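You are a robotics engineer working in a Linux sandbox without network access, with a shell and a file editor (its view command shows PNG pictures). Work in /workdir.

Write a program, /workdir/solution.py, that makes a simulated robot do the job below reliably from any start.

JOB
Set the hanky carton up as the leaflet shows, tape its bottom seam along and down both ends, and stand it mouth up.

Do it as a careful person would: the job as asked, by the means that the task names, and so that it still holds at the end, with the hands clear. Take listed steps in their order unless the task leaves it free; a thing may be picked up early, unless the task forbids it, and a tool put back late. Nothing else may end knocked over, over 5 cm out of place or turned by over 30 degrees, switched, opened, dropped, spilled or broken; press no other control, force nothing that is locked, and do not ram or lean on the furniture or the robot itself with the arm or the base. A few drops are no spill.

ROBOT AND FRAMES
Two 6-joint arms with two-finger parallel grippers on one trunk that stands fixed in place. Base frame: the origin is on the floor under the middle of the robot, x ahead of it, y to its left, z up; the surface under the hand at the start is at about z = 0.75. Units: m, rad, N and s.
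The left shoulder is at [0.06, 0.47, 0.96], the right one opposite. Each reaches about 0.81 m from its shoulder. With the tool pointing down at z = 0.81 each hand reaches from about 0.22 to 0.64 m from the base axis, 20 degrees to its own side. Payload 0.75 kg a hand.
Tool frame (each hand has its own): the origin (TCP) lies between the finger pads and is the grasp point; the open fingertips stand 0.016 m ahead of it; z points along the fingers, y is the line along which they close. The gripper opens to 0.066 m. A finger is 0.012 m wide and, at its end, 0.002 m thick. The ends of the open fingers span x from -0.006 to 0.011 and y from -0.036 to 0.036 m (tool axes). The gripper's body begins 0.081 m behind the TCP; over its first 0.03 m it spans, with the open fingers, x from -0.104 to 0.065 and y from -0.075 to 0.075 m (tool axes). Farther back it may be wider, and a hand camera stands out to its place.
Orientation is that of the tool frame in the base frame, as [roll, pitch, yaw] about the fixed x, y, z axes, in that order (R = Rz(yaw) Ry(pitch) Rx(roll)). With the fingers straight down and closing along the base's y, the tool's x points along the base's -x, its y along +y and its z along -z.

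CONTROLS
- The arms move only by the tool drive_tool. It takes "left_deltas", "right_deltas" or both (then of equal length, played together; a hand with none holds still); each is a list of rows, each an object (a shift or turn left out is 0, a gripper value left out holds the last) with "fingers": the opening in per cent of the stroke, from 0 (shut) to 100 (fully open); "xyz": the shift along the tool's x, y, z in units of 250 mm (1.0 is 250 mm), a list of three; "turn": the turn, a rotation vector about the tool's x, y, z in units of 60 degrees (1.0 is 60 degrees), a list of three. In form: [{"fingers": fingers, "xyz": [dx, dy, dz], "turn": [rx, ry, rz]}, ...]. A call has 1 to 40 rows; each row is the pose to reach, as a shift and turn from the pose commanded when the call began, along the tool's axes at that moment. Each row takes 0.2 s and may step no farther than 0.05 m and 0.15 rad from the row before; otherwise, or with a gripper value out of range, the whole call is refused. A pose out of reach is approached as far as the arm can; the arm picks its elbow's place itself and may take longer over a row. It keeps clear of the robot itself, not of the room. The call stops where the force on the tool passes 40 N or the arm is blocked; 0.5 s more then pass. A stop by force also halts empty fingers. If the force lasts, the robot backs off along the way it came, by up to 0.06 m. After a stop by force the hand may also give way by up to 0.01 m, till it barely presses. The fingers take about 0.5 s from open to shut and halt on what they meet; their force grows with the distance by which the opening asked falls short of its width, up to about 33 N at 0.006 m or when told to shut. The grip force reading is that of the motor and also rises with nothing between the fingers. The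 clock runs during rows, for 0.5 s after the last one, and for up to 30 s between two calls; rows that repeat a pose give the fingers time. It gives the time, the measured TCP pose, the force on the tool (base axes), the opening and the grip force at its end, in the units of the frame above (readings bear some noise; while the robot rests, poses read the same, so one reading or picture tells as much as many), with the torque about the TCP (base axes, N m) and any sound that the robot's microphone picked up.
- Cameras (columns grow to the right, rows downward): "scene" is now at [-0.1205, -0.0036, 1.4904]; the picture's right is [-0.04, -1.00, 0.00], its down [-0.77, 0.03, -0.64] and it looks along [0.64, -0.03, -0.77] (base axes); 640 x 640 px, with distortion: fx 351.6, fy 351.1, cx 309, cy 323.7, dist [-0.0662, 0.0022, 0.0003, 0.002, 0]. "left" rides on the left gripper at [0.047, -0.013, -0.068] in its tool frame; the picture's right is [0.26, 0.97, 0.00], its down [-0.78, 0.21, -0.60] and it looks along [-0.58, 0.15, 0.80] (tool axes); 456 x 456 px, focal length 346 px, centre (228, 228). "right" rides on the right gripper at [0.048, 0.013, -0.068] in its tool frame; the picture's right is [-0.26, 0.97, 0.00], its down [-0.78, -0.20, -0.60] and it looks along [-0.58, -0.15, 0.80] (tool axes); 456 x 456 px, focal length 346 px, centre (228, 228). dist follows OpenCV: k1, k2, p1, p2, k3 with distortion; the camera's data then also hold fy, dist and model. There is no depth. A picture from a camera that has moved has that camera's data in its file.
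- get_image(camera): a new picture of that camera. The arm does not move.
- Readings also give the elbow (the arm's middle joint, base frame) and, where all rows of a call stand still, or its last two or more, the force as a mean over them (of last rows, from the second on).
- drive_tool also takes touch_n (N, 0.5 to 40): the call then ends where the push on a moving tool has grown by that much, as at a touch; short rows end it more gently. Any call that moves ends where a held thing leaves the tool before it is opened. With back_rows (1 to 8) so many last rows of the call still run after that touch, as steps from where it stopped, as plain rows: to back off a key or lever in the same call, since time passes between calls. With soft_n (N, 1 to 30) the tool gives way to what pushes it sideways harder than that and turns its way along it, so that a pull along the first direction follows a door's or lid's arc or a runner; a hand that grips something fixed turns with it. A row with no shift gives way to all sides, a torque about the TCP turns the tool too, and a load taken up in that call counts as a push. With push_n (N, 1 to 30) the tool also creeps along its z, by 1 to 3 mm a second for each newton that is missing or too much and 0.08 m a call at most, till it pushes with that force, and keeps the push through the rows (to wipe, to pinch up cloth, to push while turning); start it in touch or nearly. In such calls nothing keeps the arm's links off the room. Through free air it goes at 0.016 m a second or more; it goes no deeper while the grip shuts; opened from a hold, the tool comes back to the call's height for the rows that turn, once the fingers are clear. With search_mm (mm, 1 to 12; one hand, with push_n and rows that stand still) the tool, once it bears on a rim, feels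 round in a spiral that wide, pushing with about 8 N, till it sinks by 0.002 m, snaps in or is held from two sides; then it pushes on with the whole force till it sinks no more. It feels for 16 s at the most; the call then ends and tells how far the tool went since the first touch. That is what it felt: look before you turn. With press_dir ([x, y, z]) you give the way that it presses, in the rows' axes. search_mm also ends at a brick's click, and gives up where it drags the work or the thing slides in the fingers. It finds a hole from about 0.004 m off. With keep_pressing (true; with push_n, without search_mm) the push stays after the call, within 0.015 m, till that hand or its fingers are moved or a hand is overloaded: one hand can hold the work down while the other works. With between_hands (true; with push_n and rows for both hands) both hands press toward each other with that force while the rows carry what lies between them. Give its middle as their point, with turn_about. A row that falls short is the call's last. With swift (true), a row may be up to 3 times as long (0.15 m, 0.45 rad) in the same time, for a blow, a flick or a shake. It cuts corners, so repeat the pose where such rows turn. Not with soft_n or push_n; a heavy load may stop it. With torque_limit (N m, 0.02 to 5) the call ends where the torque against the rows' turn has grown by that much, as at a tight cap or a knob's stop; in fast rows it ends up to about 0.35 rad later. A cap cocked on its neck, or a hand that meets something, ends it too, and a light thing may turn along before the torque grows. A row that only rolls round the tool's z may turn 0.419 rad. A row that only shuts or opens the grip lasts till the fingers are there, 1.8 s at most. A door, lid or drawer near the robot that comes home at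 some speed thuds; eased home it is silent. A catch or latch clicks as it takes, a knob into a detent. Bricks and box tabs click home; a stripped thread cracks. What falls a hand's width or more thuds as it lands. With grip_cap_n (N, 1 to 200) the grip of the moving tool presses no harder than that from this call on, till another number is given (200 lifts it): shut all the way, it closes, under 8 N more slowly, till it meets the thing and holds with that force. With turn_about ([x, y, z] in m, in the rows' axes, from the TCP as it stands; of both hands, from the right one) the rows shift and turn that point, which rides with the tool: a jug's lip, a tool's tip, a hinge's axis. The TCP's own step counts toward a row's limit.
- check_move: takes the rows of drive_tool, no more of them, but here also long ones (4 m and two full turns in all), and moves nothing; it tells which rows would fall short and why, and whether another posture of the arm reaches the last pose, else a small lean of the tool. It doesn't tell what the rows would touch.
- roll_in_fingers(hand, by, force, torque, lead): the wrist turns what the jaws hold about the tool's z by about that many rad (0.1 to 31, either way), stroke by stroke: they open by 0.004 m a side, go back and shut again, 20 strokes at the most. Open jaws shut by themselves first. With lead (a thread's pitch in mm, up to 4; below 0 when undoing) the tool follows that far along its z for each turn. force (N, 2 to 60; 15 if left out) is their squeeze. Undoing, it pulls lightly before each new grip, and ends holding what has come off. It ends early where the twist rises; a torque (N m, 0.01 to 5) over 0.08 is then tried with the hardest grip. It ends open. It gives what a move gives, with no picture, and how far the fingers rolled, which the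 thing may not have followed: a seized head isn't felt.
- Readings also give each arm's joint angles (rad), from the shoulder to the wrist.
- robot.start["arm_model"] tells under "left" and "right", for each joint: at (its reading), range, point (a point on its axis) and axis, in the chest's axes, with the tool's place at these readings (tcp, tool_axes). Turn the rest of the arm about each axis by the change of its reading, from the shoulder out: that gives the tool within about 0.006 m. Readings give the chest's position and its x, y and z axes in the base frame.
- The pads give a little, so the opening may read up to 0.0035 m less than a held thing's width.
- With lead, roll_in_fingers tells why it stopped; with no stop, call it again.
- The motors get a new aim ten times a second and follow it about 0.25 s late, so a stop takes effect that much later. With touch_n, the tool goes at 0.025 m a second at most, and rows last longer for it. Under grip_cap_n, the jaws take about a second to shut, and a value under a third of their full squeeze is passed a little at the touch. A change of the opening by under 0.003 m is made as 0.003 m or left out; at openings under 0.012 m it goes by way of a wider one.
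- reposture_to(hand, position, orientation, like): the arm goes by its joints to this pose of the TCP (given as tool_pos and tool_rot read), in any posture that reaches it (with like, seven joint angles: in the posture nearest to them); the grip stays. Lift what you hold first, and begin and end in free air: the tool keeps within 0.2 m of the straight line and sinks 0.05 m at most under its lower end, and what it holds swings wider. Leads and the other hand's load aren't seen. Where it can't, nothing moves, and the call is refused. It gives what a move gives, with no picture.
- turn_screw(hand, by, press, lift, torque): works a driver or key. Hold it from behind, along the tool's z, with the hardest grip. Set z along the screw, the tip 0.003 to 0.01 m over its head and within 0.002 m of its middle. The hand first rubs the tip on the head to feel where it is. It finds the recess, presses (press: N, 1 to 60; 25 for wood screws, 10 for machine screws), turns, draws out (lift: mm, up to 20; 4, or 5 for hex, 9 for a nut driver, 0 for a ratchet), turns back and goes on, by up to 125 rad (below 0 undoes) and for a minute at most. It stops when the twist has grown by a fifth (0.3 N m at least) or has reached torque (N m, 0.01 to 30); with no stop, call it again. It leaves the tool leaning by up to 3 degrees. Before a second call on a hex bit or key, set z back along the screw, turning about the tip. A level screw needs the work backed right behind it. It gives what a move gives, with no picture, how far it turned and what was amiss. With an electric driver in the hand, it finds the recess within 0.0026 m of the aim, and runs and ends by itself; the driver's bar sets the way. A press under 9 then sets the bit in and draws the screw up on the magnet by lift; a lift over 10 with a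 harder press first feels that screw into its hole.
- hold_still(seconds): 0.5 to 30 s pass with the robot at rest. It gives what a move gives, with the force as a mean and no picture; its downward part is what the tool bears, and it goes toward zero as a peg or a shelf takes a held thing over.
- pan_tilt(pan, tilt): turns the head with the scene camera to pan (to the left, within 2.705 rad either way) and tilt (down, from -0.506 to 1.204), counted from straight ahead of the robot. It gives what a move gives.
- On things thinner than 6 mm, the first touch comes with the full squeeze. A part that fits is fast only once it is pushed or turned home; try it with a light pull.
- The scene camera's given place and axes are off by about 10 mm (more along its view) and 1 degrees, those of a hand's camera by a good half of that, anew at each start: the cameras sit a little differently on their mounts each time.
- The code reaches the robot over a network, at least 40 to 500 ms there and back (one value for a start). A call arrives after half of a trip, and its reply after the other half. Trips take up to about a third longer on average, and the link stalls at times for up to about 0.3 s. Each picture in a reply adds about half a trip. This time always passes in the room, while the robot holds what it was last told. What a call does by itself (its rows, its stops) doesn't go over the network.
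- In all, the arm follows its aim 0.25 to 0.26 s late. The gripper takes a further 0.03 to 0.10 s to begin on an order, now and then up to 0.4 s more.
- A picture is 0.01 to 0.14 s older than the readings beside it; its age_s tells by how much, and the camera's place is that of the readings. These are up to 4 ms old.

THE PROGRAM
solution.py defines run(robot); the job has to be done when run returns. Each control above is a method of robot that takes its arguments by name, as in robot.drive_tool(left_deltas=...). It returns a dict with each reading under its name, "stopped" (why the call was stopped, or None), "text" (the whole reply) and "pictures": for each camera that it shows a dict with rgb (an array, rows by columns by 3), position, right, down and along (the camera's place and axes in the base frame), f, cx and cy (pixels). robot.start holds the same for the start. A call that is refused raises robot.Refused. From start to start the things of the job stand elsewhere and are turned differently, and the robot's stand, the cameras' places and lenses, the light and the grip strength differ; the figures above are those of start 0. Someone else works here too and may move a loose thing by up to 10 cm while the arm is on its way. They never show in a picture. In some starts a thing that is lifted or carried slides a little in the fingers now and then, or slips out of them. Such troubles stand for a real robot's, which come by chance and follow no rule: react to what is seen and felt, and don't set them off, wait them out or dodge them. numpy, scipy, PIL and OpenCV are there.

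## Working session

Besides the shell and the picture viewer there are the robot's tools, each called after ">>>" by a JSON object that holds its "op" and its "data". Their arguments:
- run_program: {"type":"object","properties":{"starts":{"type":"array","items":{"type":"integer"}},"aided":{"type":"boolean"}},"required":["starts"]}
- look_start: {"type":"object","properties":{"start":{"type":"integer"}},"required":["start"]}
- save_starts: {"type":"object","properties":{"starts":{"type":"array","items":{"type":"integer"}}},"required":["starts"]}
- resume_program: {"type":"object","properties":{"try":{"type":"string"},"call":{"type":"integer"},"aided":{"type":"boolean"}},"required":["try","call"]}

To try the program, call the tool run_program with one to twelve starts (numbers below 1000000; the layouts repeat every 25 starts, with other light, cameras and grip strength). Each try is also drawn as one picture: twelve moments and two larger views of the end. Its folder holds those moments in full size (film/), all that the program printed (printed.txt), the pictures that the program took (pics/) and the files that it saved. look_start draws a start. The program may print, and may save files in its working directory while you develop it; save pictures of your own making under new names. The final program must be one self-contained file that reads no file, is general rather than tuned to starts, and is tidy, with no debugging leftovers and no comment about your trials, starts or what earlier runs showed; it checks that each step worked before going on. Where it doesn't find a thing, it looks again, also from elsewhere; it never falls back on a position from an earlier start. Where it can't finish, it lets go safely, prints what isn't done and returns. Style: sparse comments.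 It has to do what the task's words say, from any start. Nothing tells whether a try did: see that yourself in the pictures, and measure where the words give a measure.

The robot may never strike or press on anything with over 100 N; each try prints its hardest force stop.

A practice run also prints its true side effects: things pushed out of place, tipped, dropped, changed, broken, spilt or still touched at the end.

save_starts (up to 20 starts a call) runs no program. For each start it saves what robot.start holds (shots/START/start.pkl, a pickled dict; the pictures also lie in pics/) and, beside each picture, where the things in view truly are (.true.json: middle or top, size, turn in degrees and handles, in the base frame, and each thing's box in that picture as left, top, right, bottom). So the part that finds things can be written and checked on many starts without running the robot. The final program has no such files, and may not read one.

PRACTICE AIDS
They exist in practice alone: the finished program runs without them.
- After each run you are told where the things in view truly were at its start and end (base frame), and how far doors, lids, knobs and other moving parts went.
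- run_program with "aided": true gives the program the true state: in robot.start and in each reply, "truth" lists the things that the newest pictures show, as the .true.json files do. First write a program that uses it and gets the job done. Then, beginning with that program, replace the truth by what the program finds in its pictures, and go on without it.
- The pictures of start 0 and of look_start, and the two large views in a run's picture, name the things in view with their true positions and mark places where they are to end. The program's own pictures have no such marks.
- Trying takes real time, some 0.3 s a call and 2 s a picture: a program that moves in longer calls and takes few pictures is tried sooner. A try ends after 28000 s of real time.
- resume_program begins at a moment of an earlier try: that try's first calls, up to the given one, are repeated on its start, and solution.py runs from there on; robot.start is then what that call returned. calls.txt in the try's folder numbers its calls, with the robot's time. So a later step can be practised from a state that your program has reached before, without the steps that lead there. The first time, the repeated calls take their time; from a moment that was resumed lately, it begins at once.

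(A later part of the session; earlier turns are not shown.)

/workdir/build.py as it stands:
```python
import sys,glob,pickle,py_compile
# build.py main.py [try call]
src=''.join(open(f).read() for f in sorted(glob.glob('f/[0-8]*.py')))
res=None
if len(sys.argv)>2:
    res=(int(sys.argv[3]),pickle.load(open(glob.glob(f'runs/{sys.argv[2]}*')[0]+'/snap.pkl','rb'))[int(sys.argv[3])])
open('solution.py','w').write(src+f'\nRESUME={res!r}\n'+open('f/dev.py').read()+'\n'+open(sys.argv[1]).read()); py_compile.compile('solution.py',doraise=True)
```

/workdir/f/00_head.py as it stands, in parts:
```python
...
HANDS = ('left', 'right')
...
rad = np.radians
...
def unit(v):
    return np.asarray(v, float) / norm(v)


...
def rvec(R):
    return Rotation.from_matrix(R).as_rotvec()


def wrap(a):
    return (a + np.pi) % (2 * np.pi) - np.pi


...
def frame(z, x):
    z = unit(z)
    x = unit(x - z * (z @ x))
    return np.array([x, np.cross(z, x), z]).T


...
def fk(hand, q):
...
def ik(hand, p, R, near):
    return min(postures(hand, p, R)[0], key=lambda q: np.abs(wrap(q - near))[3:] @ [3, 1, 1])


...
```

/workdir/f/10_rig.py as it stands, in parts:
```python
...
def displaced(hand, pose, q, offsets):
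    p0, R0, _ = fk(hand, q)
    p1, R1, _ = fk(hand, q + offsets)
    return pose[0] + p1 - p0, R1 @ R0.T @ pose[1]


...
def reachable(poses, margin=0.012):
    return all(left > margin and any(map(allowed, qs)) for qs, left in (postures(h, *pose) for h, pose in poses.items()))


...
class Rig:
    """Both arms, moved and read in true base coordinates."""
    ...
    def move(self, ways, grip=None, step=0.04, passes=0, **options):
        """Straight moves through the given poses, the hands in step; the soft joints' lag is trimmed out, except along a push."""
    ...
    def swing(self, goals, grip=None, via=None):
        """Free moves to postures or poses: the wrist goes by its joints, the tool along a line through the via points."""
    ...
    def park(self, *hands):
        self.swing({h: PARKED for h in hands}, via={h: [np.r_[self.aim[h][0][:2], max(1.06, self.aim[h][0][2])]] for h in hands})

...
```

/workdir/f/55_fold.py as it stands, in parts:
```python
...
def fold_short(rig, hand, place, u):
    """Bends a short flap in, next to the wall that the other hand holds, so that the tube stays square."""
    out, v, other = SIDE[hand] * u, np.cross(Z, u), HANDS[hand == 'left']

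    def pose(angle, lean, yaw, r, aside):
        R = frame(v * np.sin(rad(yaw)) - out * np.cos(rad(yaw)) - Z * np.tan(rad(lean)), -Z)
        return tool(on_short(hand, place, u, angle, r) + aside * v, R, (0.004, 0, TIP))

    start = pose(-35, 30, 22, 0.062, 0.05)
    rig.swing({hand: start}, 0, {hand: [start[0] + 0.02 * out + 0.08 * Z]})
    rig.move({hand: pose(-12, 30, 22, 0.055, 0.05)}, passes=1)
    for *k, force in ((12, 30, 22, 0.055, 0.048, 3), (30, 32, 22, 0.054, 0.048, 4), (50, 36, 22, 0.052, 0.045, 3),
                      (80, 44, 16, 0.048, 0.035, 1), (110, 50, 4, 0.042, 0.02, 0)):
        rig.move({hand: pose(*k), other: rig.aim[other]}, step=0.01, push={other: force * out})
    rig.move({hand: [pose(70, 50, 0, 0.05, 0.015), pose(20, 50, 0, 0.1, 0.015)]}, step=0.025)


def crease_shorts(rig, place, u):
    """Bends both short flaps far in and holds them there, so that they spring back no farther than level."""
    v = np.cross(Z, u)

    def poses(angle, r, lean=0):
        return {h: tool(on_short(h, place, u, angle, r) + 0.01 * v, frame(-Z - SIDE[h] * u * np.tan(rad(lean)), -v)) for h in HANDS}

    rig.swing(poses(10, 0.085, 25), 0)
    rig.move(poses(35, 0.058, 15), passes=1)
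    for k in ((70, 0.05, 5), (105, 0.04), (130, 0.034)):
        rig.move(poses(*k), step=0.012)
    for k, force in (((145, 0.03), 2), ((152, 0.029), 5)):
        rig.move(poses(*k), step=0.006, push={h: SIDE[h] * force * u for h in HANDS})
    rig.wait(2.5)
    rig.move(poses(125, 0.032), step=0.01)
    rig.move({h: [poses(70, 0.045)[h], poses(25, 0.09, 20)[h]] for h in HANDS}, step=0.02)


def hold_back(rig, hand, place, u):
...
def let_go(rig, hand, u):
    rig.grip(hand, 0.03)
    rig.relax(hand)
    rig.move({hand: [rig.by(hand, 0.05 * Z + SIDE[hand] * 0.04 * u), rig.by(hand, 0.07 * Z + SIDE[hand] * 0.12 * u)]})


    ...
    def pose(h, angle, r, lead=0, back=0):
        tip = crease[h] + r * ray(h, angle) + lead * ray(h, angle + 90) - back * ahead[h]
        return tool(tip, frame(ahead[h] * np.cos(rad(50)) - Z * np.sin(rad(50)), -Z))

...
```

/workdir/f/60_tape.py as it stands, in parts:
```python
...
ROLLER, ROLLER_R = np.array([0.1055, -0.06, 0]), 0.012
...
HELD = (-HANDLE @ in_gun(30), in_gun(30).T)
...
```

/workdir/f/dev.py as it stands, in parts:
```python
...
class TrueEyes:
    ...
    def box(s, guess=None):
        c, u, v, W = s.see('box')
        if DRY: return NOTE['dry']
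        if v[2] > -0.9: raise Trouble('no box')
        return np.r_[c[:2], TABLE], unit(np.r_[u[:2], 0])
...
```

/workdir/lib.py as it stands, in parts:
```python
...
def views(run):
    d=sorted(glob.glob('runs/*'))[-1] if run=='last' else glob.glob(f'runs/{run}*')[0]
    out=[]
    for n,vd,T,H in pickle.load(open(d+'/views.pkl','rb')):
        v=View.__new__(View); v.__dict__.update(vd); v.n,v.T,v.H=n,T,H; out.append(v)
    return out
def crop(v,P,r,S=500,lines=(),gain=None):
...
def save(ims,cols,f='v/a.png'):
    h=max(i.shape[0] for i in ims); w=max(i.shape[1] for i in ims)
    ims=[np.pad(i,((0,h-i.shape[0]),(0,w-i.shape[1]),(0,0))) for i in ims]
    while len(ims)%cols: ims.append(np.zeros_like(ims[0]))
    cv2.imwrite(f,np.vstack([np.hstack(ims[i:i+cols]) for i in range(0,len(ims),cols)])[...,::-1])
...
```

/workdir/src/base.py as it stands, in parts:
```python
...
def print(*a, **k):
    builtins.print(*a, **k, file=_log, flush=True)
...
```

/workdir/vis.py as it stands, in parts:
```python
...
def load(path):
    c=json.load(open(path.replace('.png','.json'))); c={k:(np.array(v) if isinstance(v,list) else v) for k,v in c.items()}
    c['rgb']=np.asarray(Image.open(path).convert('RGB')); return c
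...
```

```bash
cd /workdir && cut -c1-220 gp.py | head -20; cat dry.py | cut -c1-200 | head -30; python3 - <<'E'
from lib import *
for r in ('059_start0','059_start17'):
    print(r,[(v.n,v.name) for v in views(r) if v.name=='scene'])
E
```

```text
from lib import *
from scipy.optimize import least_squares
def mm(v): return '[' + ' '.join(f'{x*1000:.0f}' for x in v) + ']'
def gun_pose(v):
    t=v.T['blue tape gun']; (p,R),w=v.H['right']; G0=R@in_gun(30).T; O0=p-G0@HANDLE
    def f(x):
        G=G0@rot(x[3:]); O=O0+G0@x[:3]
        return np.r_[(O+G@[-0.035,-0.0095,0]-t['centre'])/0.0005,(O+G@[-0.1287,-0.0258,0]-t['handles'][0])/0.0005,(np.degrees(np.arccos(G[2,2]))-t['tilt'])/0.4,np.degrees(wrap(azimuth(G[:,0])-rad(t['yaw'])))*norm(G[:2,0]
    r=least_squares(f,np.zeros(6)+1e-3); x=r.x
    return O0+G0@x[:3],G0@rot(x[3:]),x,r.cost
def circle(r,z,c=(0,0)): a=np.linspace(0,2*np.pi,200); return np.c_[c[0]+r*np.cos(a),c[1]+r*np.sin(a),0*a+z]
if __name__=='__main__':
    ims=[]
    for run,ns in (('055',(147,151,155,193)),('054',(153,168))):
      for v in views(run):
        if v.name=='right' and v.n in ns:
            O,G,x,c=gun_pose(v); print(v.n,'shift at grip',mm(x[:3]+np.cross(x[3:],HANDLE)),'rot',np.degrees(x[3:]).round(1),round(c,1),v.T['blue tape gun'])
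            im=(255*np.clip(v.rgb*1.3/255,0,1)**0.7).astype(np.uint8).copy()
            for L in (circle(0.053,0.024),circle(0.053,-0.024),circle(0.038,0.024),np.array([[-0.11,-0.037,0.012],[-0.058,-0.037,0.012],[-0.058,-0.015,0.012],[-0.11,-0.015,0.012]])):
                uv=v.project(O+L@G.T); uv=uv[uv[:,0]>-5000]
# dry run of solution.py from the snapshot it embeds
from mock import *
src=open('/workdir/solution.py').read(); G={}
exec([l for l in src.split('\n') if l.startswith('RESUME=')][0],G)
if G['RESUME'] is None: dry(from_start(int(sys.argv[1]) if len(sys.argv)>1 else 6))
else:
    err,sent,aim,tr,note,T,*pu=pickle.loads(G['RESUME'][1])
    L={}; exec(open('/workdir/f/00_head.py').read(),L)
    q={h:(note['_q'][h] if '_q' in note else L['ik'](h,*sent[h],np.array([0.15,-0.05,1.45,0.3,1.5,0.0]))) for h in sent}
    dry(Mock(q,list(T.values())))
059_start0 [(27, 'scene'), (28, 'scene'), (29, 'scene'), (30, 'scene'), (31, 'scene'), (33, 'scene'), (45, 'scene'), (47, 'scene'), (75, 'scene'), (77, 'scene'), (85, 'scene'), (96, 'scene'), (110, 'scene')]
059_start17 [(27, 'scene'), (28, 'scene'), (29, 'scene'), (30, 'scene'), (31, 'scene'), (33, 'scene'), (52, 'scene'), (54, 'scene'), (77, 'scene'), (79, 'scene'), (110, 'scene'), (112, 'scene'), (119, 'scene'), (131, 'scene'), (146, 'scene'), (158, 'scene'), (167, 'scene'), (181, 'scene'), (186, 'scene'), (188, 'scene'), (192, 'scene'), (195, 'scene')]
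```

```bash
cd /workdir && python3 - <<'E'
from lib import *
V={v.n:v for v in views('059_start17')}
ims=[]
for n,h in ((119,'right'),(54,'left'),(54,'right'),(192,'left'),(131,'left'),(146,'left')):
    v=V[n]; (p,R),w=v.H[h]
    L=[p+np.array([[-0.006,0,0.016],[0.006,0,0.016]])@R.T, p+np.array([[0,0,0.016],[0,0,-0.08],[0.03,0,-0.08]])@R.T]
    ims.append(crop(v,p-0.03*R[:,2],55,420,L))
save(ims,3)
E
```

```text
(no output)
```

View /workdir/v/a.png

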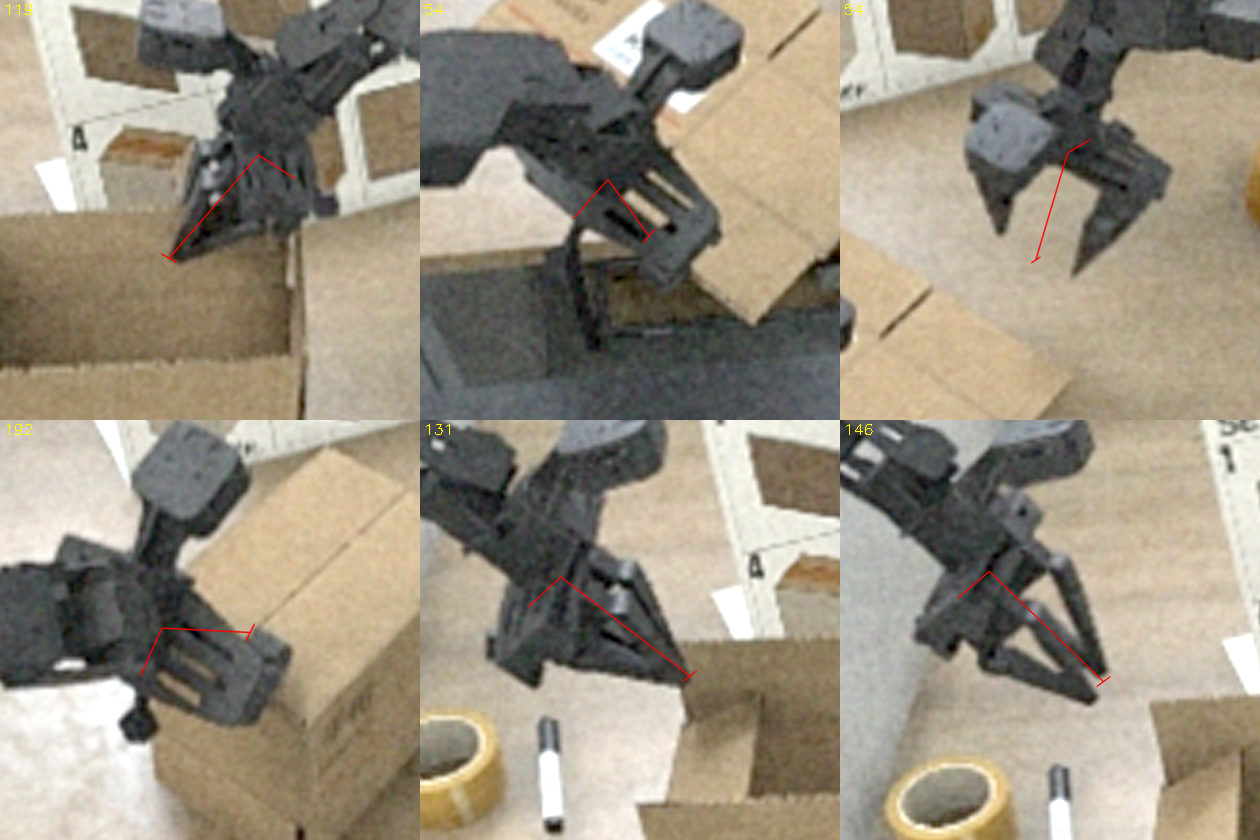

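```bash
cd /workdir && tail -8 runs/059_start1/log.txt | cut -c1-170; echo; tail -12 runs/059_start2/log.txt | cut -c1-170; echo; tail -9 runs/059_start7/log.txt | cut -c1-170; echo; sed -n '/-- tape/,$p' runs/059_start17/log.txt | cut -c1-150; python3 - <<'E'
from lib import *
for r in ('1','2','7'):
    R=pickle.load(open(f'runs/059_start{r}/rec.pkl','rb'))
    n,rep,sent,rows=R[-1]
    print(r,n,{h:(np.round(rep[h+'_tool_pos'],3),np.round(rep[h+'_joint angles'],2),np.round(rep[h+'_elbow'],2),sent[h][1][:,2].round(2),sent[h][1][:,0].round(2)) for h in rows})
E
```

```text
73 106s m l[411 96 888] e[-9 -15 7] F[1 0 0] r[410 -77 909] e[-10 11 -4] F[5 2 -1] W=135  [408 -4 819] -92/36
74 108s m l[420 112 848] e[0 -9 7] F[0 0 2] r[419 -94 906] e[-1 5 -6] F[3 2 -1] W=119  [419 0 797] -90/25
75 109s m l[422 120 804] e[2 -6 5] F[0 1 0] r[421 -102 910] e[1 3 -1] F[4 2 -0] W=104  [420 1 774] -91/13
76 111s m l[420 174 822] e[0 -2 3] F[4 -2 -3] r[422 -156 931] e[2 -1 0] F[5 3 -1] W=85  [418 7 751] -90/0
77 115s sw l[431 358 1130] e[-3 4 1] F[0 -1 -2] w66 r[432 -356 1133] e[-1 -2 5] F[3 -1 0] w66 W=85  [418 7 751] -90/0
78 115s see tube [418 3 823] -90 v[ 1. -0. -0.] W=85  
  !! 79 drive_tool right hand out of reach, approached as far as the arm can: row 22 (row 22: the arm would meet the robot's body; short by 0.012 m and 0.087 rad)
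ENDED Trouble('a pose is out of reach')

39 69s m l[363 129 771] e[0 0 1] F[-3 3 1] r[420 -148 770] e[0 0 1] F[-3 -2 1] 
40 70s m l[364 123 770] e[-0 -0 1] F[-3 3 1] r[419 -142 768] e[0 -0 0] F[-3 -3 1] 
41 72s m l[366 119 769] e[1 2 1] F[-4 7 1] r[419 -138 769] e[2 -2 1] F[-3 -6 1] 
42 73s m l[367 119 769] e[2 2 0] F[-3 10 2] r[420 -138 768] e[3 -2 1] F[-1 -7 4] 
43 74s m l[366 119 773] e[1 -1 0] F[2 1 -3] r[419 -141 770] e[1 -2 -2] F[5 -1 -2] 
44 75s m l[339 111 775] e[2 -2 2] F[2 1 -4] r[430 -138 772] e[1 -3 1] F[-2 -7 1] 
45 77s m l[313 101 775] e[3 -2 2] F[1 0 -3] r[440 -132 772] e[2 -4 1] F[-2 -6 1] 
46 78s m l[287 88 775] e[2 -3 3] F[-1 0 -3] r[449 -123 771] e[3 -4 0] F[-1 -6 1] 
47 80s m l[264 74 775] e[2 -2 2] F[-5 6 1] r[455 -110 771] e[3 -3 -1] F[-2 -7 2] 
48 81s m l[248 60 775] e[7 0 2] F[-3 7 3] r[462 -97 771] e[5 -5 0] F[-1 -6 1] 
  !! 49 drive_tool left hand out of reach, approached as far as the arm can: row 1 (row 1: the arm would meet the robot's body; short by 0.007 m and 0.017 rad)
ENDED Trouble('a pose is out of reach')

57 97s m l[352 160 773] e[1 -2 2] F[2 1 -3] r[382 -101 769] e[0 -0 -1] F[5 -0 -3] 
58 98s m l[371 159 773] e[-0 -1 1] F[-3 6 1] r[359 -103 772] e[4 0 1] F[4 -1 -3] 
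59 100s m l[391 155 772] e[-0 0 0] F[-3 6 1] r[331 -101 774] e[2 1 4] F[2 -1 -3] 
60 101s m l[413 146 770] e[1 2 -1] F[-2 6 1] r[307 -94 772] e[3 3 2] F[2 -1 -3] 
61 102s m l[431 133 771] e[2 3 -0] F[-2 5 0] r[282 -84 773] e[2 4 3] F[0 1 -2] 
62 103s m l[447 115 771] e[2 3 -1] F[-2 6 1] r[262 -72 773] e[3 3 2] F[-4 -6 0] 
63 105s m l[460 96 770] e[3 3 -2] F[-1 7 1] r[246 -57 773] e[6 2 2] F[-2 -6 3] 
  !! 64 drive_tool right hand out of reach, approached as far as the arm can: row 1 (row 1: the arm would meet the robot's body; short by 0.011 m and 0.035 rad)
ENDED Trouble('a pose is out of reach')

-- tape
198 275s m r[626 -278 1029] e[0 1 2] F[1 -0 -2] W=89 bB=90 fB=90 lB=91 rB=92 [378 -146 875] -45/90
199 276s m r[614 -267 1025] e[2 -2 -3] F[6 -0 -5] l[364 -29 950] e[-0 1 1] F[-2 4 19] W=89 bB=90 fB=90 lB=91 rB=92 [377 -145 876] -45/90
200 277s m r[612 -262 1025] e[-1 2 -3] F[9 -4 -5] l[366 -30 950] e[1 -0 2] F[-4 4 19] W=89 bB=90 fB=90 lB=91 rB=92 [374 -142 879] -45/90
201 278s m r[609 -261 1047] e[-3 4 -3] F[4 -3 -8] l[366 -30 950] e[1 -0 2] F[-2 2 20] W=89 bB=90 fB=90 lB=91 rB=92 [374 -143 879] -45/90
202 280s m r[609 -260 1068] e[-3 5 -0] F[4 -2 -7] l[365 -30 950] e[1 -0 2] F[-1 -1 21] W=89 bB=90 fB=90 lB=91 rB=92 [373 -142 879] -45/90
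203 281s m r[604 -250 1080] e[-5 12 2] F[1 0 -5] l[365 -29 950] e[0 1 1] F[0 -3 20] W=89 bB=90 fB=90 lB=91 rB=92 [378 -146 875] -45/90
204 282s m r[598 -251 1086] e[-3 2 1] F[7 1 -4] l[362 -30 950] e[-3 0 1] F[-0 -0 18] W=89 bB=90 fB=90 lB=91 rB=92 [378 -146 875] -45/90
205 283s m r[596 -249 1084] e[-0 -1 2] F[7 0 -2] W=89 bB=90 fB=90 lB=91 rB=92 [378 -146 875] -45/90
206 284s m r[595 -250 1080] e[-0 -2 -0] F[1 0 3] W=89 bB=90 fB=90 lB=92 rB=92 [378 -146 875] -45/90
207 286s m r[570 -221 1092] e[3 -4 -4] F[6 -0 6] W=89 bB=90 fB=90 lB=92 rB=92 [378 -146 875] -45/90
  !! 208 drive_tool heard: rip, rip
208 288s m r[539 -189 1107] e[2 -2 -2] F[5 1 5] W=89 bB=90 fB=90 lB=92 rB=92 [378 -146 875] -45/90
209 290s m r[507 -159 1118] e[1 -3 -0] F[4 0 6] W=89 bB=90 fB=90 lB=92 rB=92 [378 -146 875] -45/90
210 293s m r[476 -126 1127] e[2 -3 2] F[4 2 7] W=89 bB=90 fB=90 lB=93 rB=92 [378 -146 875] -45/90
  !! 211 drive_tool heard: rip, rip
211 295s m r[445 -96 1133] e[1 -4 3] F[1 -2 4] W=89 bB=90 fB=90 lB=93 rB=92 [378 -146 875] -45/90
212 297s m l[392 128 1001] e[-3 2 3] F[3 -4 0] W=89 bB=90 fB=90 lB=93 rB=92 [378 -146 875] -45/90
213 300s m r[410 -53 1137] e[3 0 5] F[0 -3 8] W=89 bB=90 fB=90 lB=93 rB=92 [378 -146 875] -45/90
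214 302s m r[371 -14 1128] e[2 1 1] F[0 -2 10] W=89 bB=90 fB=90 lB=93 rB=92 fT=3 [377 -146 875] -45/90
215 304s m r[337 21 1108] e[4 -1 -8] F[-0 -4 5] W=89 bB=90 fB=90 lB=93 rB=92 fT=3 [377 -146 875] -45/90
216 307s m r[302 58 1083] e[3 0 -15] F[1 -6 5] W=89 bB=90 fB=90 lB=93 rB=92 fT=3 [377 -146 875] -45/90
-- hold_side
217 309s sw l[441 -49 979] e[-3 2 2] F[-6 4 -1] w0 W=89 bB=90 fB=90 lB=92 rB=92 fT=3 [377 -146 875] -45/90
218 310s m l[441 -50 952] e[-2 1 1] F[0 -1 2] W=89 bB=90 fB=90 lB=92 rB=92 fT=3 [377 -146 875] -45/90
219 311s m l[440 -53 949] e[-3 -2 4] F[2 -1 20] W=89 bB=90 fB=90 lB=92 rB=92 fT=3 [377 -146 875] -45/90
220 313s m r[284 73 1079] e[0 1 -11] F[0 -6 -2] W=89 bB=90 fB=90 lB=92 rB=92 [378 -146 875] -45/90
221 314s m r[267 89 1086] e[-3 2 1] F[-1 -8 -5] W=89 bB=90 fB=90 lB=92 rB=92 [378 -146 875] -45/90
222 316s m r[259 98 1072] e[-1 1 2] F[-0 -5 -6] W=89 bB=90 fB=90 lB=92 rB=92 [378 -146 875] -45/90
223 317s m r[255 101 1053] e[-3 1 1] F[-0 0 -2] W=89 bB=90 fB=90 lB=92 rB=92 [378 -146 875] -45/90
  !! 224 drive_tool heard: snap, rip
224 318s m r[265 94 1049] e[3 -1 -3] F[-4 12 -3] W=89 bB=90 fB=90 lB=92 rB=92 [378 -146 875] -45/90
ENDED Trouble('the tape parted')
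1 77 {'left': (array([0.426, 0.355, 1.133]), array([ 0.12, -0.08,  0.  ,  1.48,  0.37,  1.5 , -0.04]), array([0.1 , 0.47, 1.26]), array([ 0.2 , -0.37, -0.91]), array([-0.96,  0.12, -0.26])), 'right': (array([ 0.428, -0.361,  1.129]), array([ 0.16, -0.06,  0.  ,  1.44,  0.25,  1.54, -0.01]), array([ 0.1 , -0.46,  1.26]), array([ 0.19,  0.28, -0.94]), array([-0.96, -0.15, -0.24]))}
2 48 {'left': (array([0.248, 0.068, 0.772]), array([ 1.2 ,  0.54,  0.  ,  1.86, -0.28,  0.6 ,  0.78]), array([0.13, 0.28, 1.19]), array([ 0.21, -0.11, -0.97]), array([-0.79,  0.57, -0.23])), 'right': (array([ 0.457, -0.095,  0.773]), array([ 0.66,  0.98,  0.  ,  0.98,  0.27,  1.28, -1.94]), array([ 0.28, -0.3 ,  1.08]), array([-0.24,  0.14, -0.96]), array([ 0.79, -0.54, -0.27]))}
7 63 {'left': (array([0.458, 0.11 , 0.767]), array([ 0.67,  0.98,  0.  ,  0.98,  0.18,  1.31, -2.05]), array([0.28, 0.3 , 1.08]), array([-0.21, -0.05, -0.98]), array([ 0.88,  0.41, -0.22])), 'right': (array([ 0.241, -0.049,  0.775]), array([ 1.22,  0.54,  0.  ,  1.84, -0.22,  0.53,  0.8 ]), array([ 0.13, -0.28,  1.19]), array([ 0.18,  0.18, -0.97]), array([-0.8 , -0.55, -0.26]))}
```

```bash
cd /workdir && cat > tp.py <<'E'
from lib import *
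def mm(v): return '[' + ' '.join(f'{x*1000:.0f}' for x in v) + ']'
d=glob.glob(f'runs/{sys.argv[1]}*')[0]; lo,hi=int(sys.argv[2]),int(sys.argv[3])
S=pickle.load(open(d+'/snap.pkl','rb'))
for n,rep,sent,rows in pickle.load(open(d+'/rec.pkl','rb')):
    if lo<=n<=hi and 'right' in rows:
        err,_,aim,tr,note,T,push,*_=pickle.loads(S[n]) if n in S else [None]*7
        q=np.delete(rep['right_joint angles'],2); qs=ik('right',*sent['right'],q)
        P=displaced('right',(np.array(rep['right_tool_pos']),Rotation.from_euler('xyz',rep['right_tool_rot']).as_matrix()),q,err['right'][6:])
        nose=HELD[0]+HELD[1]@ROLLER
        print(n,'w%.1f g%.0f'%(rep['right_width']*1000,rep['right_gripper_force']),'dq',np.degrees(wrap(qs-q)).round(1),'nose lag',mm(P[0]+P[1]@nose-aim['right'][0]-aim['right'][1]@nose),'push',push['right'].round(0),'F',np.round(rep['right_force'],0),'T',rep['right_wrist_torque'])
E
python3 tp.py 059_start17 197 224; python3 tp.py 058 157 190 | tail -22; python3 - <<'E'
import cv2,glob,numpy as np
f=sorted(glob.glob('/workdir/runs/059_start17/film/*'))[-2:]; print(f)
cv2.imwrite('/workdir/v/a.png',np.hstack([cv2.imread(x) for x in f]))
E
```

```text
197 w21.8 g33 dq [-0.  -0.4  0.9  0.5 -0.3 -0.1] nose lag [4 1 6] push [0. 0. 0.] F [ 0. -0. -2.] T [0.01, -0.01, 0.07]
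198 w21.8 g33 dq [-0.1 -0.4  0.6  0.7 -0.1  0. ] nose lag [1 0 1] push [-1.  1. -0.] F [ 1. -0. -2.] T [-0.06, -0.06, 0.05]
199 w21.8 g33 dq [ 1.1 -2.4  0.6  0.9  0.1  1.3] nose lag [1 -1 -2] push [-4.  4. -0.] F [ 6. -0. -5.] T [-0.23, -0.27, 0.0]
200 w21.8 g33 dq [ 2.  -2.2  0.1  1.   0.8  3.5] nose lag [-2 3 -1] push [-4.  4. -0.] F [ 9. -4. -5.] T [-0.52, -0.66, -0.09]
201 w21.8 g33 dq [ 2.  -2.3 -0.3  1.   0.6  4. ] nose lag [-5 3 -1] push [-4.  4. -0.] F [ 4. -3. -8.] T [-0.5, -0.6, -0.07]
202 w21.8 g33 dq [ 1.9 -2.6  0.2  1.1 -0.   3.3] nose lag [-6 4 2] push [-2.  2. -0.] F [ 4. -2. -7.] T [-0.38, -0.56, -0.05]
203 w21.8 g32 dq [-0.  -2.4 -0.2  0.4 -0.1  0.6] nose lag [-7 14 5] push [-1.  1. -0.] F [ 1.  0. -5.] T [-0.04, -0.13, -0.06]
204 w21.8 g33 dq [ 0.4 -2.6  0.8  0.2 -0.8  0.6] nose lag [-3 3 1] push [0. 0. 0.] F [ 7.  1. -4.] T [-0.04, -0.04, 0.07]
205 w21.8 g33 dq [ 0.1 -2.4  0.6  0.6 -0.4 -0.4] nose lag [2 -2 -0] push [-0. -0. -6.] F [ 7.  0. -2.] T [0.02, 0.03, 0.08]
206 w21.8 g33 dq [ 0.2  0.1  1.  -0.6  0.  -4. ] nose lag [1 -2 -1] push [-0. -0. -6.] F [1. 0. 3.] T [0.55, 0.49, -0.07]
207 w22.1 g32 dq [ 0.5 -1.2  1.3 -0.7 -0.6 -3.5] nose lag [2 -3 -3] push [-0. -0. -6.] F [ 6. -0.  6.] T [0.62, 0.58, 0.1]
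208 w22.1 g33 dq [ 0.5 -0.9  1.1 -1.1 -0.2 -2.7] nose lag [2 -1 -2] push [-0. -0. -6.] F [5. 1. 5.] T [0.49, 0.61, 0.12]
209 w22.1 g33 dq [ 0.6 -0.5  0.9 -0.8 -0.  -2.1] nose lag [2 -2 -0] push [-0. -0. -6.] F [4. 0. 6.] T [0.37, 0.6, 0.11]
210 w22.1 g34 dq [ 0.4 -0.3  1.  -0.  -0.1 -2. ] nose lag [2 -3 1] push [-0. -0. -6.] F [4. 2. 7.] T [0.23, 0.41, 0.02]
211 w22.1 g33 dq [ 0.4  0.1  0.4  0.   0.3 -1.2] nose lag [3 -4 3] push [-0. -0. -6.] F [ 1. -2.  4.] T [0.34, 0.11, 0.0]
213 w21.8 g33 dq [ 0.2  0.9  1.   0.9  0.3 -0. ] nose lag [6 -1 5] push [-0. -0. -8.] F [ 0. -3.  8.] T [0.18, -0.12, 0.07]
214 w21.8 g33 dq [0.  1.1 0.8 2.1 0.4 3.4] nose lag [11 -7 4] push [-0. -0. -8.] F [ 0. -2. 10.] T [-0.24, -0.57, 0.13]
215 w22.6 g33 dq [ 0.4  0.4  0.2  2.  -0.2  5.4] nose lag [9 -12 -2] push [-0. -0. -9.] F [-0. -4.  5.] T [-0.67, -0.72, 0.09]
216 w23.4 g33 dq [ 0.4  0.2  0.3  1.7 -0.3  5. ] nose lag [3 -7 -11] push [-0. -0. -9.] F [ 1. -6.  5.] T [-0.72, -0.85, 0.13]
220 w23.4 g33 dq [ 0.3 -0.3 -0.3  0.3 -0.   1.5] nose lag [-1 1 -12] push [-0. -0. -1.] F [ 0. -6. -2.] T [-0.07, -0.17, 0.13]
221 w21.8 g33 dq [-0.2 -0.7 -0.2 -0.1 -0.  -0.5] nose lag [-1 4 0] push [0. 0. 0.] F [-1. -8. -5.] T [0.25, 0.14, 0.1]
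222 w21.8 g33 dq [-0.1 -0.8 -0.1 -0.7 -0.1 -1. ] nose lag [-1 2 1] push [0. 0. 0.] F [-0. -5. -6.] T [0.33, 0.33, 0.09]
223 w21.8 g33 dq [-0.3 -0.8  0.5 -0.8 -0.  -1.2] nose lag [-3 2 0] push [ 5. -5.  0.] F [-0.  0. -2.] T [0.34, 0.37, 0.02]
224 w23.4 g33 dq [-2.7 -2.3  0.4 -0.8  0.3 -5.4] nose lag [5 -3 -1] push [ 5. -5.  0.] F [-4. 12. -3.] T [0.83, 0.74, -0.14]
158 w21.8 g33 dq [ 0.2 -2.8  0.4 -0.3  0.   0.5] nose lag [1 2 -1] push [ 0. -0.  0.] F [ 7.  0. -4.] T [-0.01, -0.09, -0.11]
159 w21.8 g33 dq [ 0.3 -2.8  0.4 -0.2 -0.4  0.4] nose lag [-1 -0 1] push [ 0. -0.  0.] F [ 8.  0. -5.] T [0.03, -0.08, -0.01]
161 w21.8 g33 dq [ 0.8 -2.5  0.3  0.5 -0.2  1.1] nose lag [3 -3 -1] push [-1.  1. -0.] F [ 9.  0. -4.] T [-0.22, -0.11, 0.17]
163 w21.8 g33 dq [ 1.2 -1.8 -0.3  0.6  0.   2.5] nose lag [1 -3 -1] push [-1.  1. -0.] F [ 1. -1. -7.] T [-0.32, -0.36, -0.05]
165 w21.8 g33 dq [ 1.5 -1.3 -0.5  0.5  0.1  2.8] nose lag [0 -0 3] push [-2.  2. -0.] F [-2. -3. -6.] T [-0.4, -0.41, 0.0]
167 w21.8 g33 dq [ 1.8 -0.8 -0.2  0.4 -0.   2.9] nose lag [-0 1 5] push [-3.  3. -0.] F [-4. -3. -5.] T [-0.42, -0.42, 0.04]
169 w21.8 g33 dq [ 2.3 -0.7  0.7  0.6 -0.1  3.1] nose lag [-1 4 5] push [-4.  4. -0.] F [ 5. -4. -2.] T [-0.31, -0.39, 0.27]
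171 w21.9 g33 dq [ 2.1 -2.6 -0.6  0.5  0.5  4.1] nose lag [-5 2 -7] push [-4.  4. -0.] F [ 5. -3. -7.] T [-0.41, -0.67, -0.05]
173 w21.9 g33 dq [ 1.9 -2.5 -0.5  0.8  0.3  3.6] nose lag [-5 4 -1] push [-4.  4. -0.] F [ 4. -2. -6.] T [-0.37, -0.56, -0.06]
175 w21.9 g33 dq [ 0.6 -2.5 -0.3  0.  -0.3  0.1] nose lag [-8 9 7] push [-2.  2. -0.] F [ 1.  0. -6.] T [-0.03, -0.1, -0.09]
177 w21.9 g33 dq [ 0.4 -2.7  0.8  0.2 -0.8  0.2] nose lag [0 1 -1] push [-1.  1. -0.] F [ 7.  1. -4.] T [0.0, -0.02, 0.08]
179 w21.9 g33 dq [ 0.4 -2.7  0.7  0.4 -0.8 -0.3] nose lag [2 -3 -1] push [ 0. -0.  0.] F [ 8.  1. -4.] T [-0.1, 0.0, 0.12]
181 w21.8 g33 dq [ 0.5 -0.8  1.  -0.7 -0.8 -2.4] nose lag [2 -4 -2] push [ 0. -0. -5.] F [2. 0. 0.] T [0.29, 0.3, -0.02]
183 w21.8 g33 dq [ 0.6 -1.5  0.7 -1.1 -0.7 -2.8] nose lag [-0 -2 -4] push [ 0. -0. -5.] F [5. 1. 2.] T [0.41, 0.42, 0.13]
185 w21.8 g33 dq [ 0.5 -1.2  0.6 -1.2 -0.4 -1.7] nose lag [1 -1 -3] push [ 0. -0. -5.] F [5. 1. 4.] T [0.33, 0.51, 0.15]
187 w21.8 g33 dq [ 0.7 -1.1  0.5 -1.6 -0.7 -0.9] nose lag [1 -2 -3] push [ 0. -0. -5.] F [5. 1. 4.] T [0.27, 0.44, 0.11]
189 w21.8 g33 dq [ 0.8 -1.1  0.7 -1.3 -0.8 -0.9] nose lag [0 -2 -2] push [ 0. -0. -5.] F [4. 1. 3.] T [0.15, 0.52, 0.14]
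['/workdir/runs/059_start17/film/10_288s.png', '/workdir/runs/059_start17/film/11_318s.png']
```

View /workdir/v/a.png

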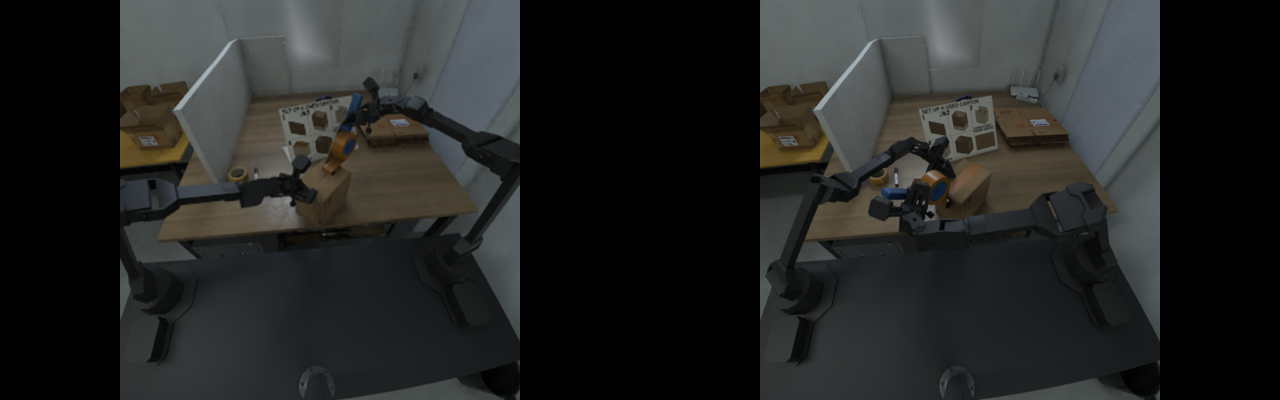

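```bash
cd /workdir && python3 - <<'E'
import re
s=open('f/55_fold.py').read()
a=s.index("    start = pose(-35, 30, 22, 0.062, 0.05)"); b=s.index("def crease_shorts")
s=s[:a]+'''    start = pose(-35, 30, 24, 0.062, 0.06)
    rig.swing({hand: start}, 0, {hand: [start[0] + 0.02 * out + 0.08 * Z]})
    rig.move({hand: pose(-12, 30, 24, 0.055, 0.06)}, passes=1)
    for angle, lean, yaw, r, aside, force in ((10, 30, 24, 0.055, 0.061, 3), (28, 32, 24, 0.054, 0.063, 4), (50, 36, 24, 0.052, 0.06, 4),
                                              (80, 44, 18, 0.048, 0.045, 3), (110, 50, 4, 0.042, 0.02, 0)):
        normal = -out * np.cos(rad(angle)) - Z * np.sin(rad(angle))
        rig.move({hand: pose(angle, lean, yaw, r, aside), other: rig.aim[other]}, step=0.01,
                 push={hand: force * normal, other: force * out * np.cos(rad(angle))})
    rig.move({hand: [pose(70, 50, 0, 0.05, 0.015), pose(20, 50, 0, 0.1, 0.015)]}, step=0.025)


'''+s[b:]
open('f/55_fold.py','w').write(s)
E
cat > m/c.py <<'E'
def probe(g,h,pose):
    p0,R0=g.sent[h]; p,R=pose; hi=(np.r_[p[:2],1.15],R)
    rows=[{'xyz':((a-p0)@R0/0.25).tolist(),'turn':(rvec(R0.T@b)/rad(60)).tolist()} for a,b in [pose]]
    r=g.robot.r.check_move(**{h+'_deltas':rows}); return r['text']
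def main(robot):
    g=Rig(robot); place,u=TrueEyes(g).box()
    fold_short(g,'left',place,u); let_go(g,'right',u); place,u=TrueEyes(g).box()
    hold_back(g,'left',place,u); fold_short(g,'right',place,u); let_go(g,'left',u); crease_shorts(g,*TrueEyes(g).box()); TrueEyes(g).box()
    g.park(*HANDS); out=[]
    rs=np.random.RandomState(1); n=0
    while len(out)<500:
        p=rs.uniform([0.05,-0.45,0.76],[0.33,0.1,1.05]); z=unit(rs.normal(size=3)*0.6+[0.6,0.2,-0.6]); R=frame(z,rs.normal(size=3))
        if not reachable({'right':(p,R)},0.02): continue
        out.append((p,R,probe(g,'right',(p,R))))
    pickle.dump(out,open('probe.pkl','wb'))
E
python3 build.py m/c.py 059_start0 85; for d in runs/059*; do python3 -c "
import pickle,sys
R=pickle.load(open('$d/rec.pkl','rb')); print('$d',max(r[1]['right_gripper_force'] for r in R),max(r[1]['left_gripper_force'] for r in R))"; done
```

```text
runs/059_start0 33.4 33.6
runs/059_start1 33.1 0.2
runs/059_start17 33.6 33.6
runs/059_start2 0.2 0.1
runs/059_start3 33.6 33.5
runs/059_start7 27.4 0.1
```

>>> {"op": "resume_program", "data": {"try": "059_start0", "call": 85, "aided": true}}

```text
start 0: the program ran to its end; ended at 295 s after 538 calls; force stops 0; side effects: none; picture: runs/060_start0/film.png
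truly, at the start (base frame, m): hanky carton middle [0.488, 0.053, 0.751], turned -83.0 degrees; hanky carton back bottom flap middle [0.417, -0.097, 0.76], turned to 0.0 degrees (shut 90.0, open 0.0); hanky carton front bottom flap middle [0.399, 0.041, 0.751], turned to 0.0 degrees (shut 90.0, open 0.0); hanky carton back wall middle [0.507, -0.086, 0.76], turned to 178.0 degrees (shut 90.0, open 0.0); hanky carton left bottom flap middle [0.398, 0.077, 0.757], turned to 0.0 degrees (shut 90.0, open 0.0); blue tape gun middle [0.463, -0.285, 0.779], turned 10.0 degrees; hanky carton left wall middle [0.484, 0.088, 0.757], turned to 2.0 degrees (shut 90.0, open 0.0); hanky carton back top flap middle [0.596, -0.074, 0.76], turned to 0.0 degrees (shut 90.0, open 0.0); hanky carton left top flap middle [0.57, 0.099, 0.757], turned to 0.0 degrees (shut 90.0, open 0.0); hanky carton front top flap middle [0.578, 0.065, 0.751], turned to 0.0 degrees (shut 90.0, open 0.0); marker pen middle [0.605, 0.425, 0.759], turned 7.0 degrees
truly, at the end (base frame, m): hanky carton middle [0.342, 0.008, 0.875], turned -93.0 degrees; hanky carton left bottom flap middle [0.417, 0.072, 0.926], turned to 91.9 degrees (shut 90.0, open 0.0); hanky carton right bottom flap middle [0.411, -0.07, 0.926], turned to 91.6 degrees (shut 90.0, open 0.0); hanky carton left wall middle [0.42, 0.108, 0.875], turned to 87.8 degrees (shut 90.0, open 0.0); hanky carton right wall middle [0.408, -0.105, 0.875], turned to 87.8 degrees (shut 90.0, open 0.0); blue tape gun middle [0.461, -0.406, 0.779], turned -10.0 degrees; hanky carton back bottom flap middle [0.486, -0.005, 0.966], turned to -1.5 degrees (shut 90.0, open 0.0); hanky carton front bottom flap middle [0.342, 0.008, 0.966], turned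 to -1.4 degrees (shut 90.0, open 0.0); marker pen middle [0.605, 0.425, 0.759], turned 7.0 degrees; hanky carton left top flap middle [0.42, 0.108, 0.788], turned to 0.0 degrees (shut 90.0, open 0.0); new tape roll middle [0.605, 0.515, 0.774], turned -90.0 degrees; hanky carton back wall middle [0.485, -0.005, 0.875], turned to 92.2 degrees (shut 90.0, open 0.0)
truly, parts that move: hanky carton back bottom flap turns from 90 (shut) to 0 (open) degrees: 0 at the start, -4.7 to 1.9 on the way, -1.5 at the end; hanky carton front bottom flap turns from 90 (shut) to 0 (open) degrees: 0 at the start, -1.6 to 0.2 on the way, -1.4 at the end; hanky carton back wall turns from 90 (shut) to 0 (open) degrees: 178 at the start, 45 to 178 on the way, 92.2 at the end; hanky carton left bottom flap turns from 90 (shut) to 0 (open) degrees: 0 at the start, 0 to 157.8 on the way, 91.9 at the end; hanky carton left wall turns from 90 (shut) to 0 (open) degrees: 2 at the start, 2 to 135 on the way, 87.8 at the end; hanky carton back top flap turns from 90 (shut) to 0 (open) degrees: 0 at the start, -2.4 to 1.2 on the way, 1.1 at the end; hanky carton left top flap turns from 90 (shut) to 0 (open) degrees: 0 at the start, 0 to 0 on the way, 0 at the end; hanky carton front top flap turns from 90 (shut) to 0 (open) degrees: 0 at the start, -0.4 to 6.3 on the way, 0.4 at the end
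```

```bash
cd /workdir && ./L | cut -c1-150 | head -34; python3 - <<'E'
from lib import *
import collections
P=pickle.load(open('runs/060_start0/probe.pkl','rb'))
print(collections.Counter(re.sub(r'[-\d.]+','#',t)[:150] for p,R,t in P).most_common(8))
E
```

```text
/workdir/runs/060_start0
86 141s see box [400 -1 878] -93 v[-0.03 -0.   -1.  ] W=85 bB=-2 
-- fold_short
87 144s sw l[464 150 990] e[-1 -0 1] F[1 0 1] w0 W=85 bB=-2 [330 7 880] -93/92
88 145s m l[462 126 993] e[-1 -0 0] F[-2 2 0] W=85 bB=-2 [330 7 880] -93/92
89 147s m l[462 105 992] e[-0 0 -1] F[-2 4 1] r[477 -33 977] e[2 -0 -1] F[3 -0 3] W=85 bB=-2 lB=10 [331 7 881] -93/92
90 148s m l[466 91 981] e[2 3 -5] F[-2 5 1] r[476 -33 977] e[2 -0 -1] F[4 -1 3] W=85 bB=-2 lB=26 [330 7 881] -93/92
91 149s m l[460 73 969] e[-0 -0 -5] F[-2 5 4] r[473 -32 977] e[-2 1 -1] F[5 1 2] W=88 bB=-3 lB=55 [328 1 877] -92/91
92 150s m l[452 66 952] e[5 1 3] F[1 0 6] r[468 -31 978] e[-7 2 0] F[-5 -2 -1] W=87 bB=-4 lB=82 bT=-2 [322 1 876] -92/90
93 152s m l[422 69 934] e[-2 -4 6] F[-2 1 3] r[472 -28 977] e[-2 4 -1] F[-4 -1 -3] W=87 bB=-4 lB=108 [328 6 875] -92/90
94 154s m l[420 80 1034] e[0 1 -2] F[-0 -1 -3] W=87 bB=-4 lB=55 [333 3 875] -93/90
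95 155s g r[479 -32 978] e[4 0 0] F[-1 -0 0] w30 W=87 lB=55 [334 3 875] -93/90
96 157s m r[473 -153 1048] e[1 -1 0] F[5 2 1] W=87 lB=55 [334 3 875] -93/90
97 157s see box [405 -3 875] -94 v[-0. -0. -1.] W=87 lB=55 
-- hold_back
98 158s m l[485 53 1026] e[1 1 -2] F[-4 3 -2] W=87 lB=55 [334 3 875] -93/90
99 160s m l[484 32 978] e[1 -0 0] F[1 0 2] W=87 lB=55 [334 3 875] -93/90
100 161s g l[483 31 974] e[0 -1 -4] F[1 -1 1] w2 W=88 bB=-2 lB=56 [334 5 878] -94/91
-- fold_short
101 163s sw r[450 -161 990] e[-0 -0 1] F[0 0 1] w0 W=88 bB=-2 lB=56 [334 5 878] -94/91
102 164s m r[450 -137 993] e[-1 0 1] F[-2 -2 0] W=88 bB=-2 lB=56 [334 5 878] -94/91
103 165s m r[454 -116 993] e[0 0 1] F[-4 -4 1] l[482 31 974] e[-0 -1 -4] F[2 2 -0] W=88 bB=-3 lB=56 rB=13 [333 6 878] -95/91
104 166s m r[457 -100 983] e[0 -1 -3] F[-4 -5 3] l[482 31 975] e[-1 -1 -3] F[-1 3 -3] W=86 bB=-3 lB=55 rB=30 [333 11 878] -95/91
105 167s m r[456 -83 970] e[1 1 -3] F[-1 -3 4] l[481 30 976] e[-2 -2 -2] F[0 2 -3] W=86 bB=-4 lB=55 rB=58 [333 14 877] -96/90
106 169s m r[446 -78 946] e[3 -3 -3] F[-2 -2 5] l[477 27 978] e[-5 -5 -0] F[-2 1 -6] W=87 bB=-5 lB=55 rB=92 [329 8 878] -96/90
107 170s m r[416 -74 934] e[-3 5 6] F[-4 -1 2] l[482 29 980] e[0 -3 2] F[-6 3 -4] W=87 bB=-5 lB=55 rB=113 [336 6 879] -94/89
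108 172s m r[413 -85 1036] e[-1 -0 -0] F[1 0 -2] W=87 bB=-5 lB=55 rB=58 [341 9 879] -94/89
109 174s g l[488 30 986] e[5 -2 8] F[-2 2 0] w30 W=86 lB=54 rB=58 [344 10 875] -93/90
110 175s m l[498 151 1056] e[2 1 -0] F[7 -3 -0] W=86 lB=54 rB=58 [344 10 875] -93/90
111 175s see box [415 3 875] -94 v[-0. -0. -1.] W=86 lB=54 rB=58 
-- crease_shorts
112 179s sw l[434 102 1025] e[1 0 -1] F[5 -3 2] w0 r[418 -98 1026] e[1 -1 0] F[-4 -3 -1] w0 W=86 lB=54 rB=58 [344 10 875] -93/90
113 180s m l[430 80 989] e[-1 -1 -1] F[-4 4 -2] r[418 -75 991] e[-1 1 1] F[-4 -2 -2] W=86 lB=54 rB=58 [344 10 875] -93/90
114 182s m l[435 70 961] e[5 6 1] F[-4 8 -0] r[425 -65 961] e[4 -5 1] F[-5 -8 0] W=86 lB=67 rB=68 [346 9 875] -93/90
[('every row is in reach', 239), ("right hand would fall short: row # (row #: the arm would meet the robot's body; short by # m and # rad; no clear posture reaches the last pose from he", 94), ('right hand would fall short: row # (row #: joint # at its end (# is at the shoulder); short by # m and # rad; another posture of the arm reaches the l', 90), ('right hand would fall short: row # (row #: joint # at its end (# is at the shoulder); short by # m and # rad; no clear posture reaches the last pose f', 49), ("right hand would fall short: row # (row #: the arm can't take that pose from this posture; short by # m and # rad; no clear posture reaches the last p", 17), ("right hand would fall short: row # (row #: the arm can't take that pose from this posture; short by # m and # rad; another posture of the arm reaches ", 11)]
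```

```bash
cd /workdir && cat > ko.py <<'E'
from lib import *
P=pickle.load(open('runs/060_start0/probe.pkl','rb'))
S=[(p,R,'body' in t) for p,R,t in P if 'body' in t or 'every row' in t]
def boxpts(x,y,z): return [(a,b,c) for a in x for b in y for c in z]
pts=np.array(boxpts((0,),(-0.02,0.02),(0.016,))+boxpts((-0.037,0.022),(-0.076,0.076),(-0.08,-0.105))+boxpts((-0.115,),(-0.022,0.022),(-0.095,-0.145))+boxpts((0.062,),(-0.0,0.026),(-0.07,-0.09))+boxpts((-0.03,0.03),(-0.03,0.03),(-0.2,)))
def gap(p,R,xe,zt):
    Q=p+pts@R.T
    e=np.array([fk('right',q)[0] for q in []])
    dx,dz=Q[:,0]-xe,Q[:,2]-zt
    return np.where((dx>0)&(dz>0),np.hypot(dx,dz),np.maximum(dx,dz)).min()
y=np.array([s[2] for s in S]); best=[]
for xe in np.arange(0.08,0.24,0.01):
  for zt in np.arange(0.8,0.98,0.01):
    g=np.array([gap(p,R,xe,zt) for p,R,_ in S])
    for m in (0,0.01,0.02,0.03): best.append((np.sum((g<m)!=y),round(xe,2),round(zt,2),m))
best.sort(); print(best[:10])
_,xe,zt,m=best[0]; g=np.array([gap(p,R,xe,zt) for p,R,_ in S])
print('body gaps',np.sort(g[y])[-12:],'ok gaps',np.sort(g[~y])[:12])
for (p,R,b),gg in zip(S,g):
    if (gg<m)!=b: print(b,round(gg,3),p,R[:,2],R[:,0])
E
python3 ko.py
```

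```text
[(np.int64(16), np.float64(0.15), np.float64(0.8), 0.03), (np.int64(16), np.float64(0.15), np.float64(0.81), 0.03), (np.int64(16), np.float64(0.16), np.float64(0.81), 0.02), (np.int64(16), np.float64(0.16), np.float64(0.82), 0.02), (np.int64(16), np.float64(0.17), np.float64(0.82), 0.01), (np.int64(16), np.float64(0.18), np.float64(0.83), 0), (np.int64(18), np.float64(0.14), np.float64(0.81), 0.03), (np.int64(18), np.float64(0.15), np.float64(0.81), 0.02), (np.int64(18), np.float64(0.15), np.float64(0.82), 0.02), (np.int64(18), np.float64(0.16), np.float64(0.8), 0.03)]
body gaps [0.048 0.051 0.051 0.054 0.055 0.057 0.058 0.062 0.09  0.105 0.132 0.136] ok gaps [0.031 0.032 0.033 0.038 0.041 0.041 0.041 0.043 0.043 0.045 0.045 0.046]
True 0.057 [ 0.114 -0.442  0.881] [ 0.415  0.422 -0.806] [ 0.401 -0.88  -0.255]
True 0.105 [ 0.13  -0.416  0.964] [-0.051  0.976 -0.214] [-0.891 -0.141 -0.432]
True 0.132 [ 0.112 -0.426  0.967] [ 0.097  0.822 -0.561] [0.637 0.382 0.67 ]
True 0.136 [ 0.121 -0.404  1.011] [ 0.907 -0.417 -0.053] [-0.419 -0.892 -0.168]
True 0.03 [ 0.292 -0.347  0.776] [ 0.727 -0.519 -0.45 ] [-0.661 -0.706 -0.254]
True 0.048 [ 0.054 -0.392  0.869] [-0.582 -0.368 -0.725] [ 0.112  0.847 -0.519]
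True 0.058 [ 0.133 -0.441  0.872] [-0.285  0.383 -0.878] [ 0.56  -0.677 -0.477]
True 0.054 [ 0.324 -0.441  0.832] [ 0.768  0.565 -0.302] [-0.525  0.825  0.207]
True 0.048 [ 0.08  -0.419  0.862] [ 0.597 -0.087 -0.798] [ 0.801 -0.003  0.599]
True 0.051 [ 0.09  -0.372  0.886] [-0.537  0.78  -0.32 ] [-0.48  -0.595 -0.644]
True 0.046 [ 0.087 -0.402  0.868] [-0.293 -0.177 -0.94 ] [ 0.346 -0.936  0.068]
True 0.062 [ 0.121 -0.404  0.909] [ 0.333  0.881 -0.337] [-0.909  0.205 -0.363]
True 0.09 [ 0.126 -0.441  0.909] [ 0.47  -0.699 -0.538] [-0.606  0.187 -0.773]
True 0.055 [ 0.247 -0.409  0.794] [ 0.202  0.014 -0.979] [ 0.491 -0.866  0.089]
True 0.041 [ 0.15  -0.389  0.946] [ 0.961 -0.175  0.213] [-0.259 -0.839  0.479]
True 0.051 [ 0.177 -0.351  0.933] [0.166 0.965 0.202] [-0.608  0.261 -0.75 ]
```

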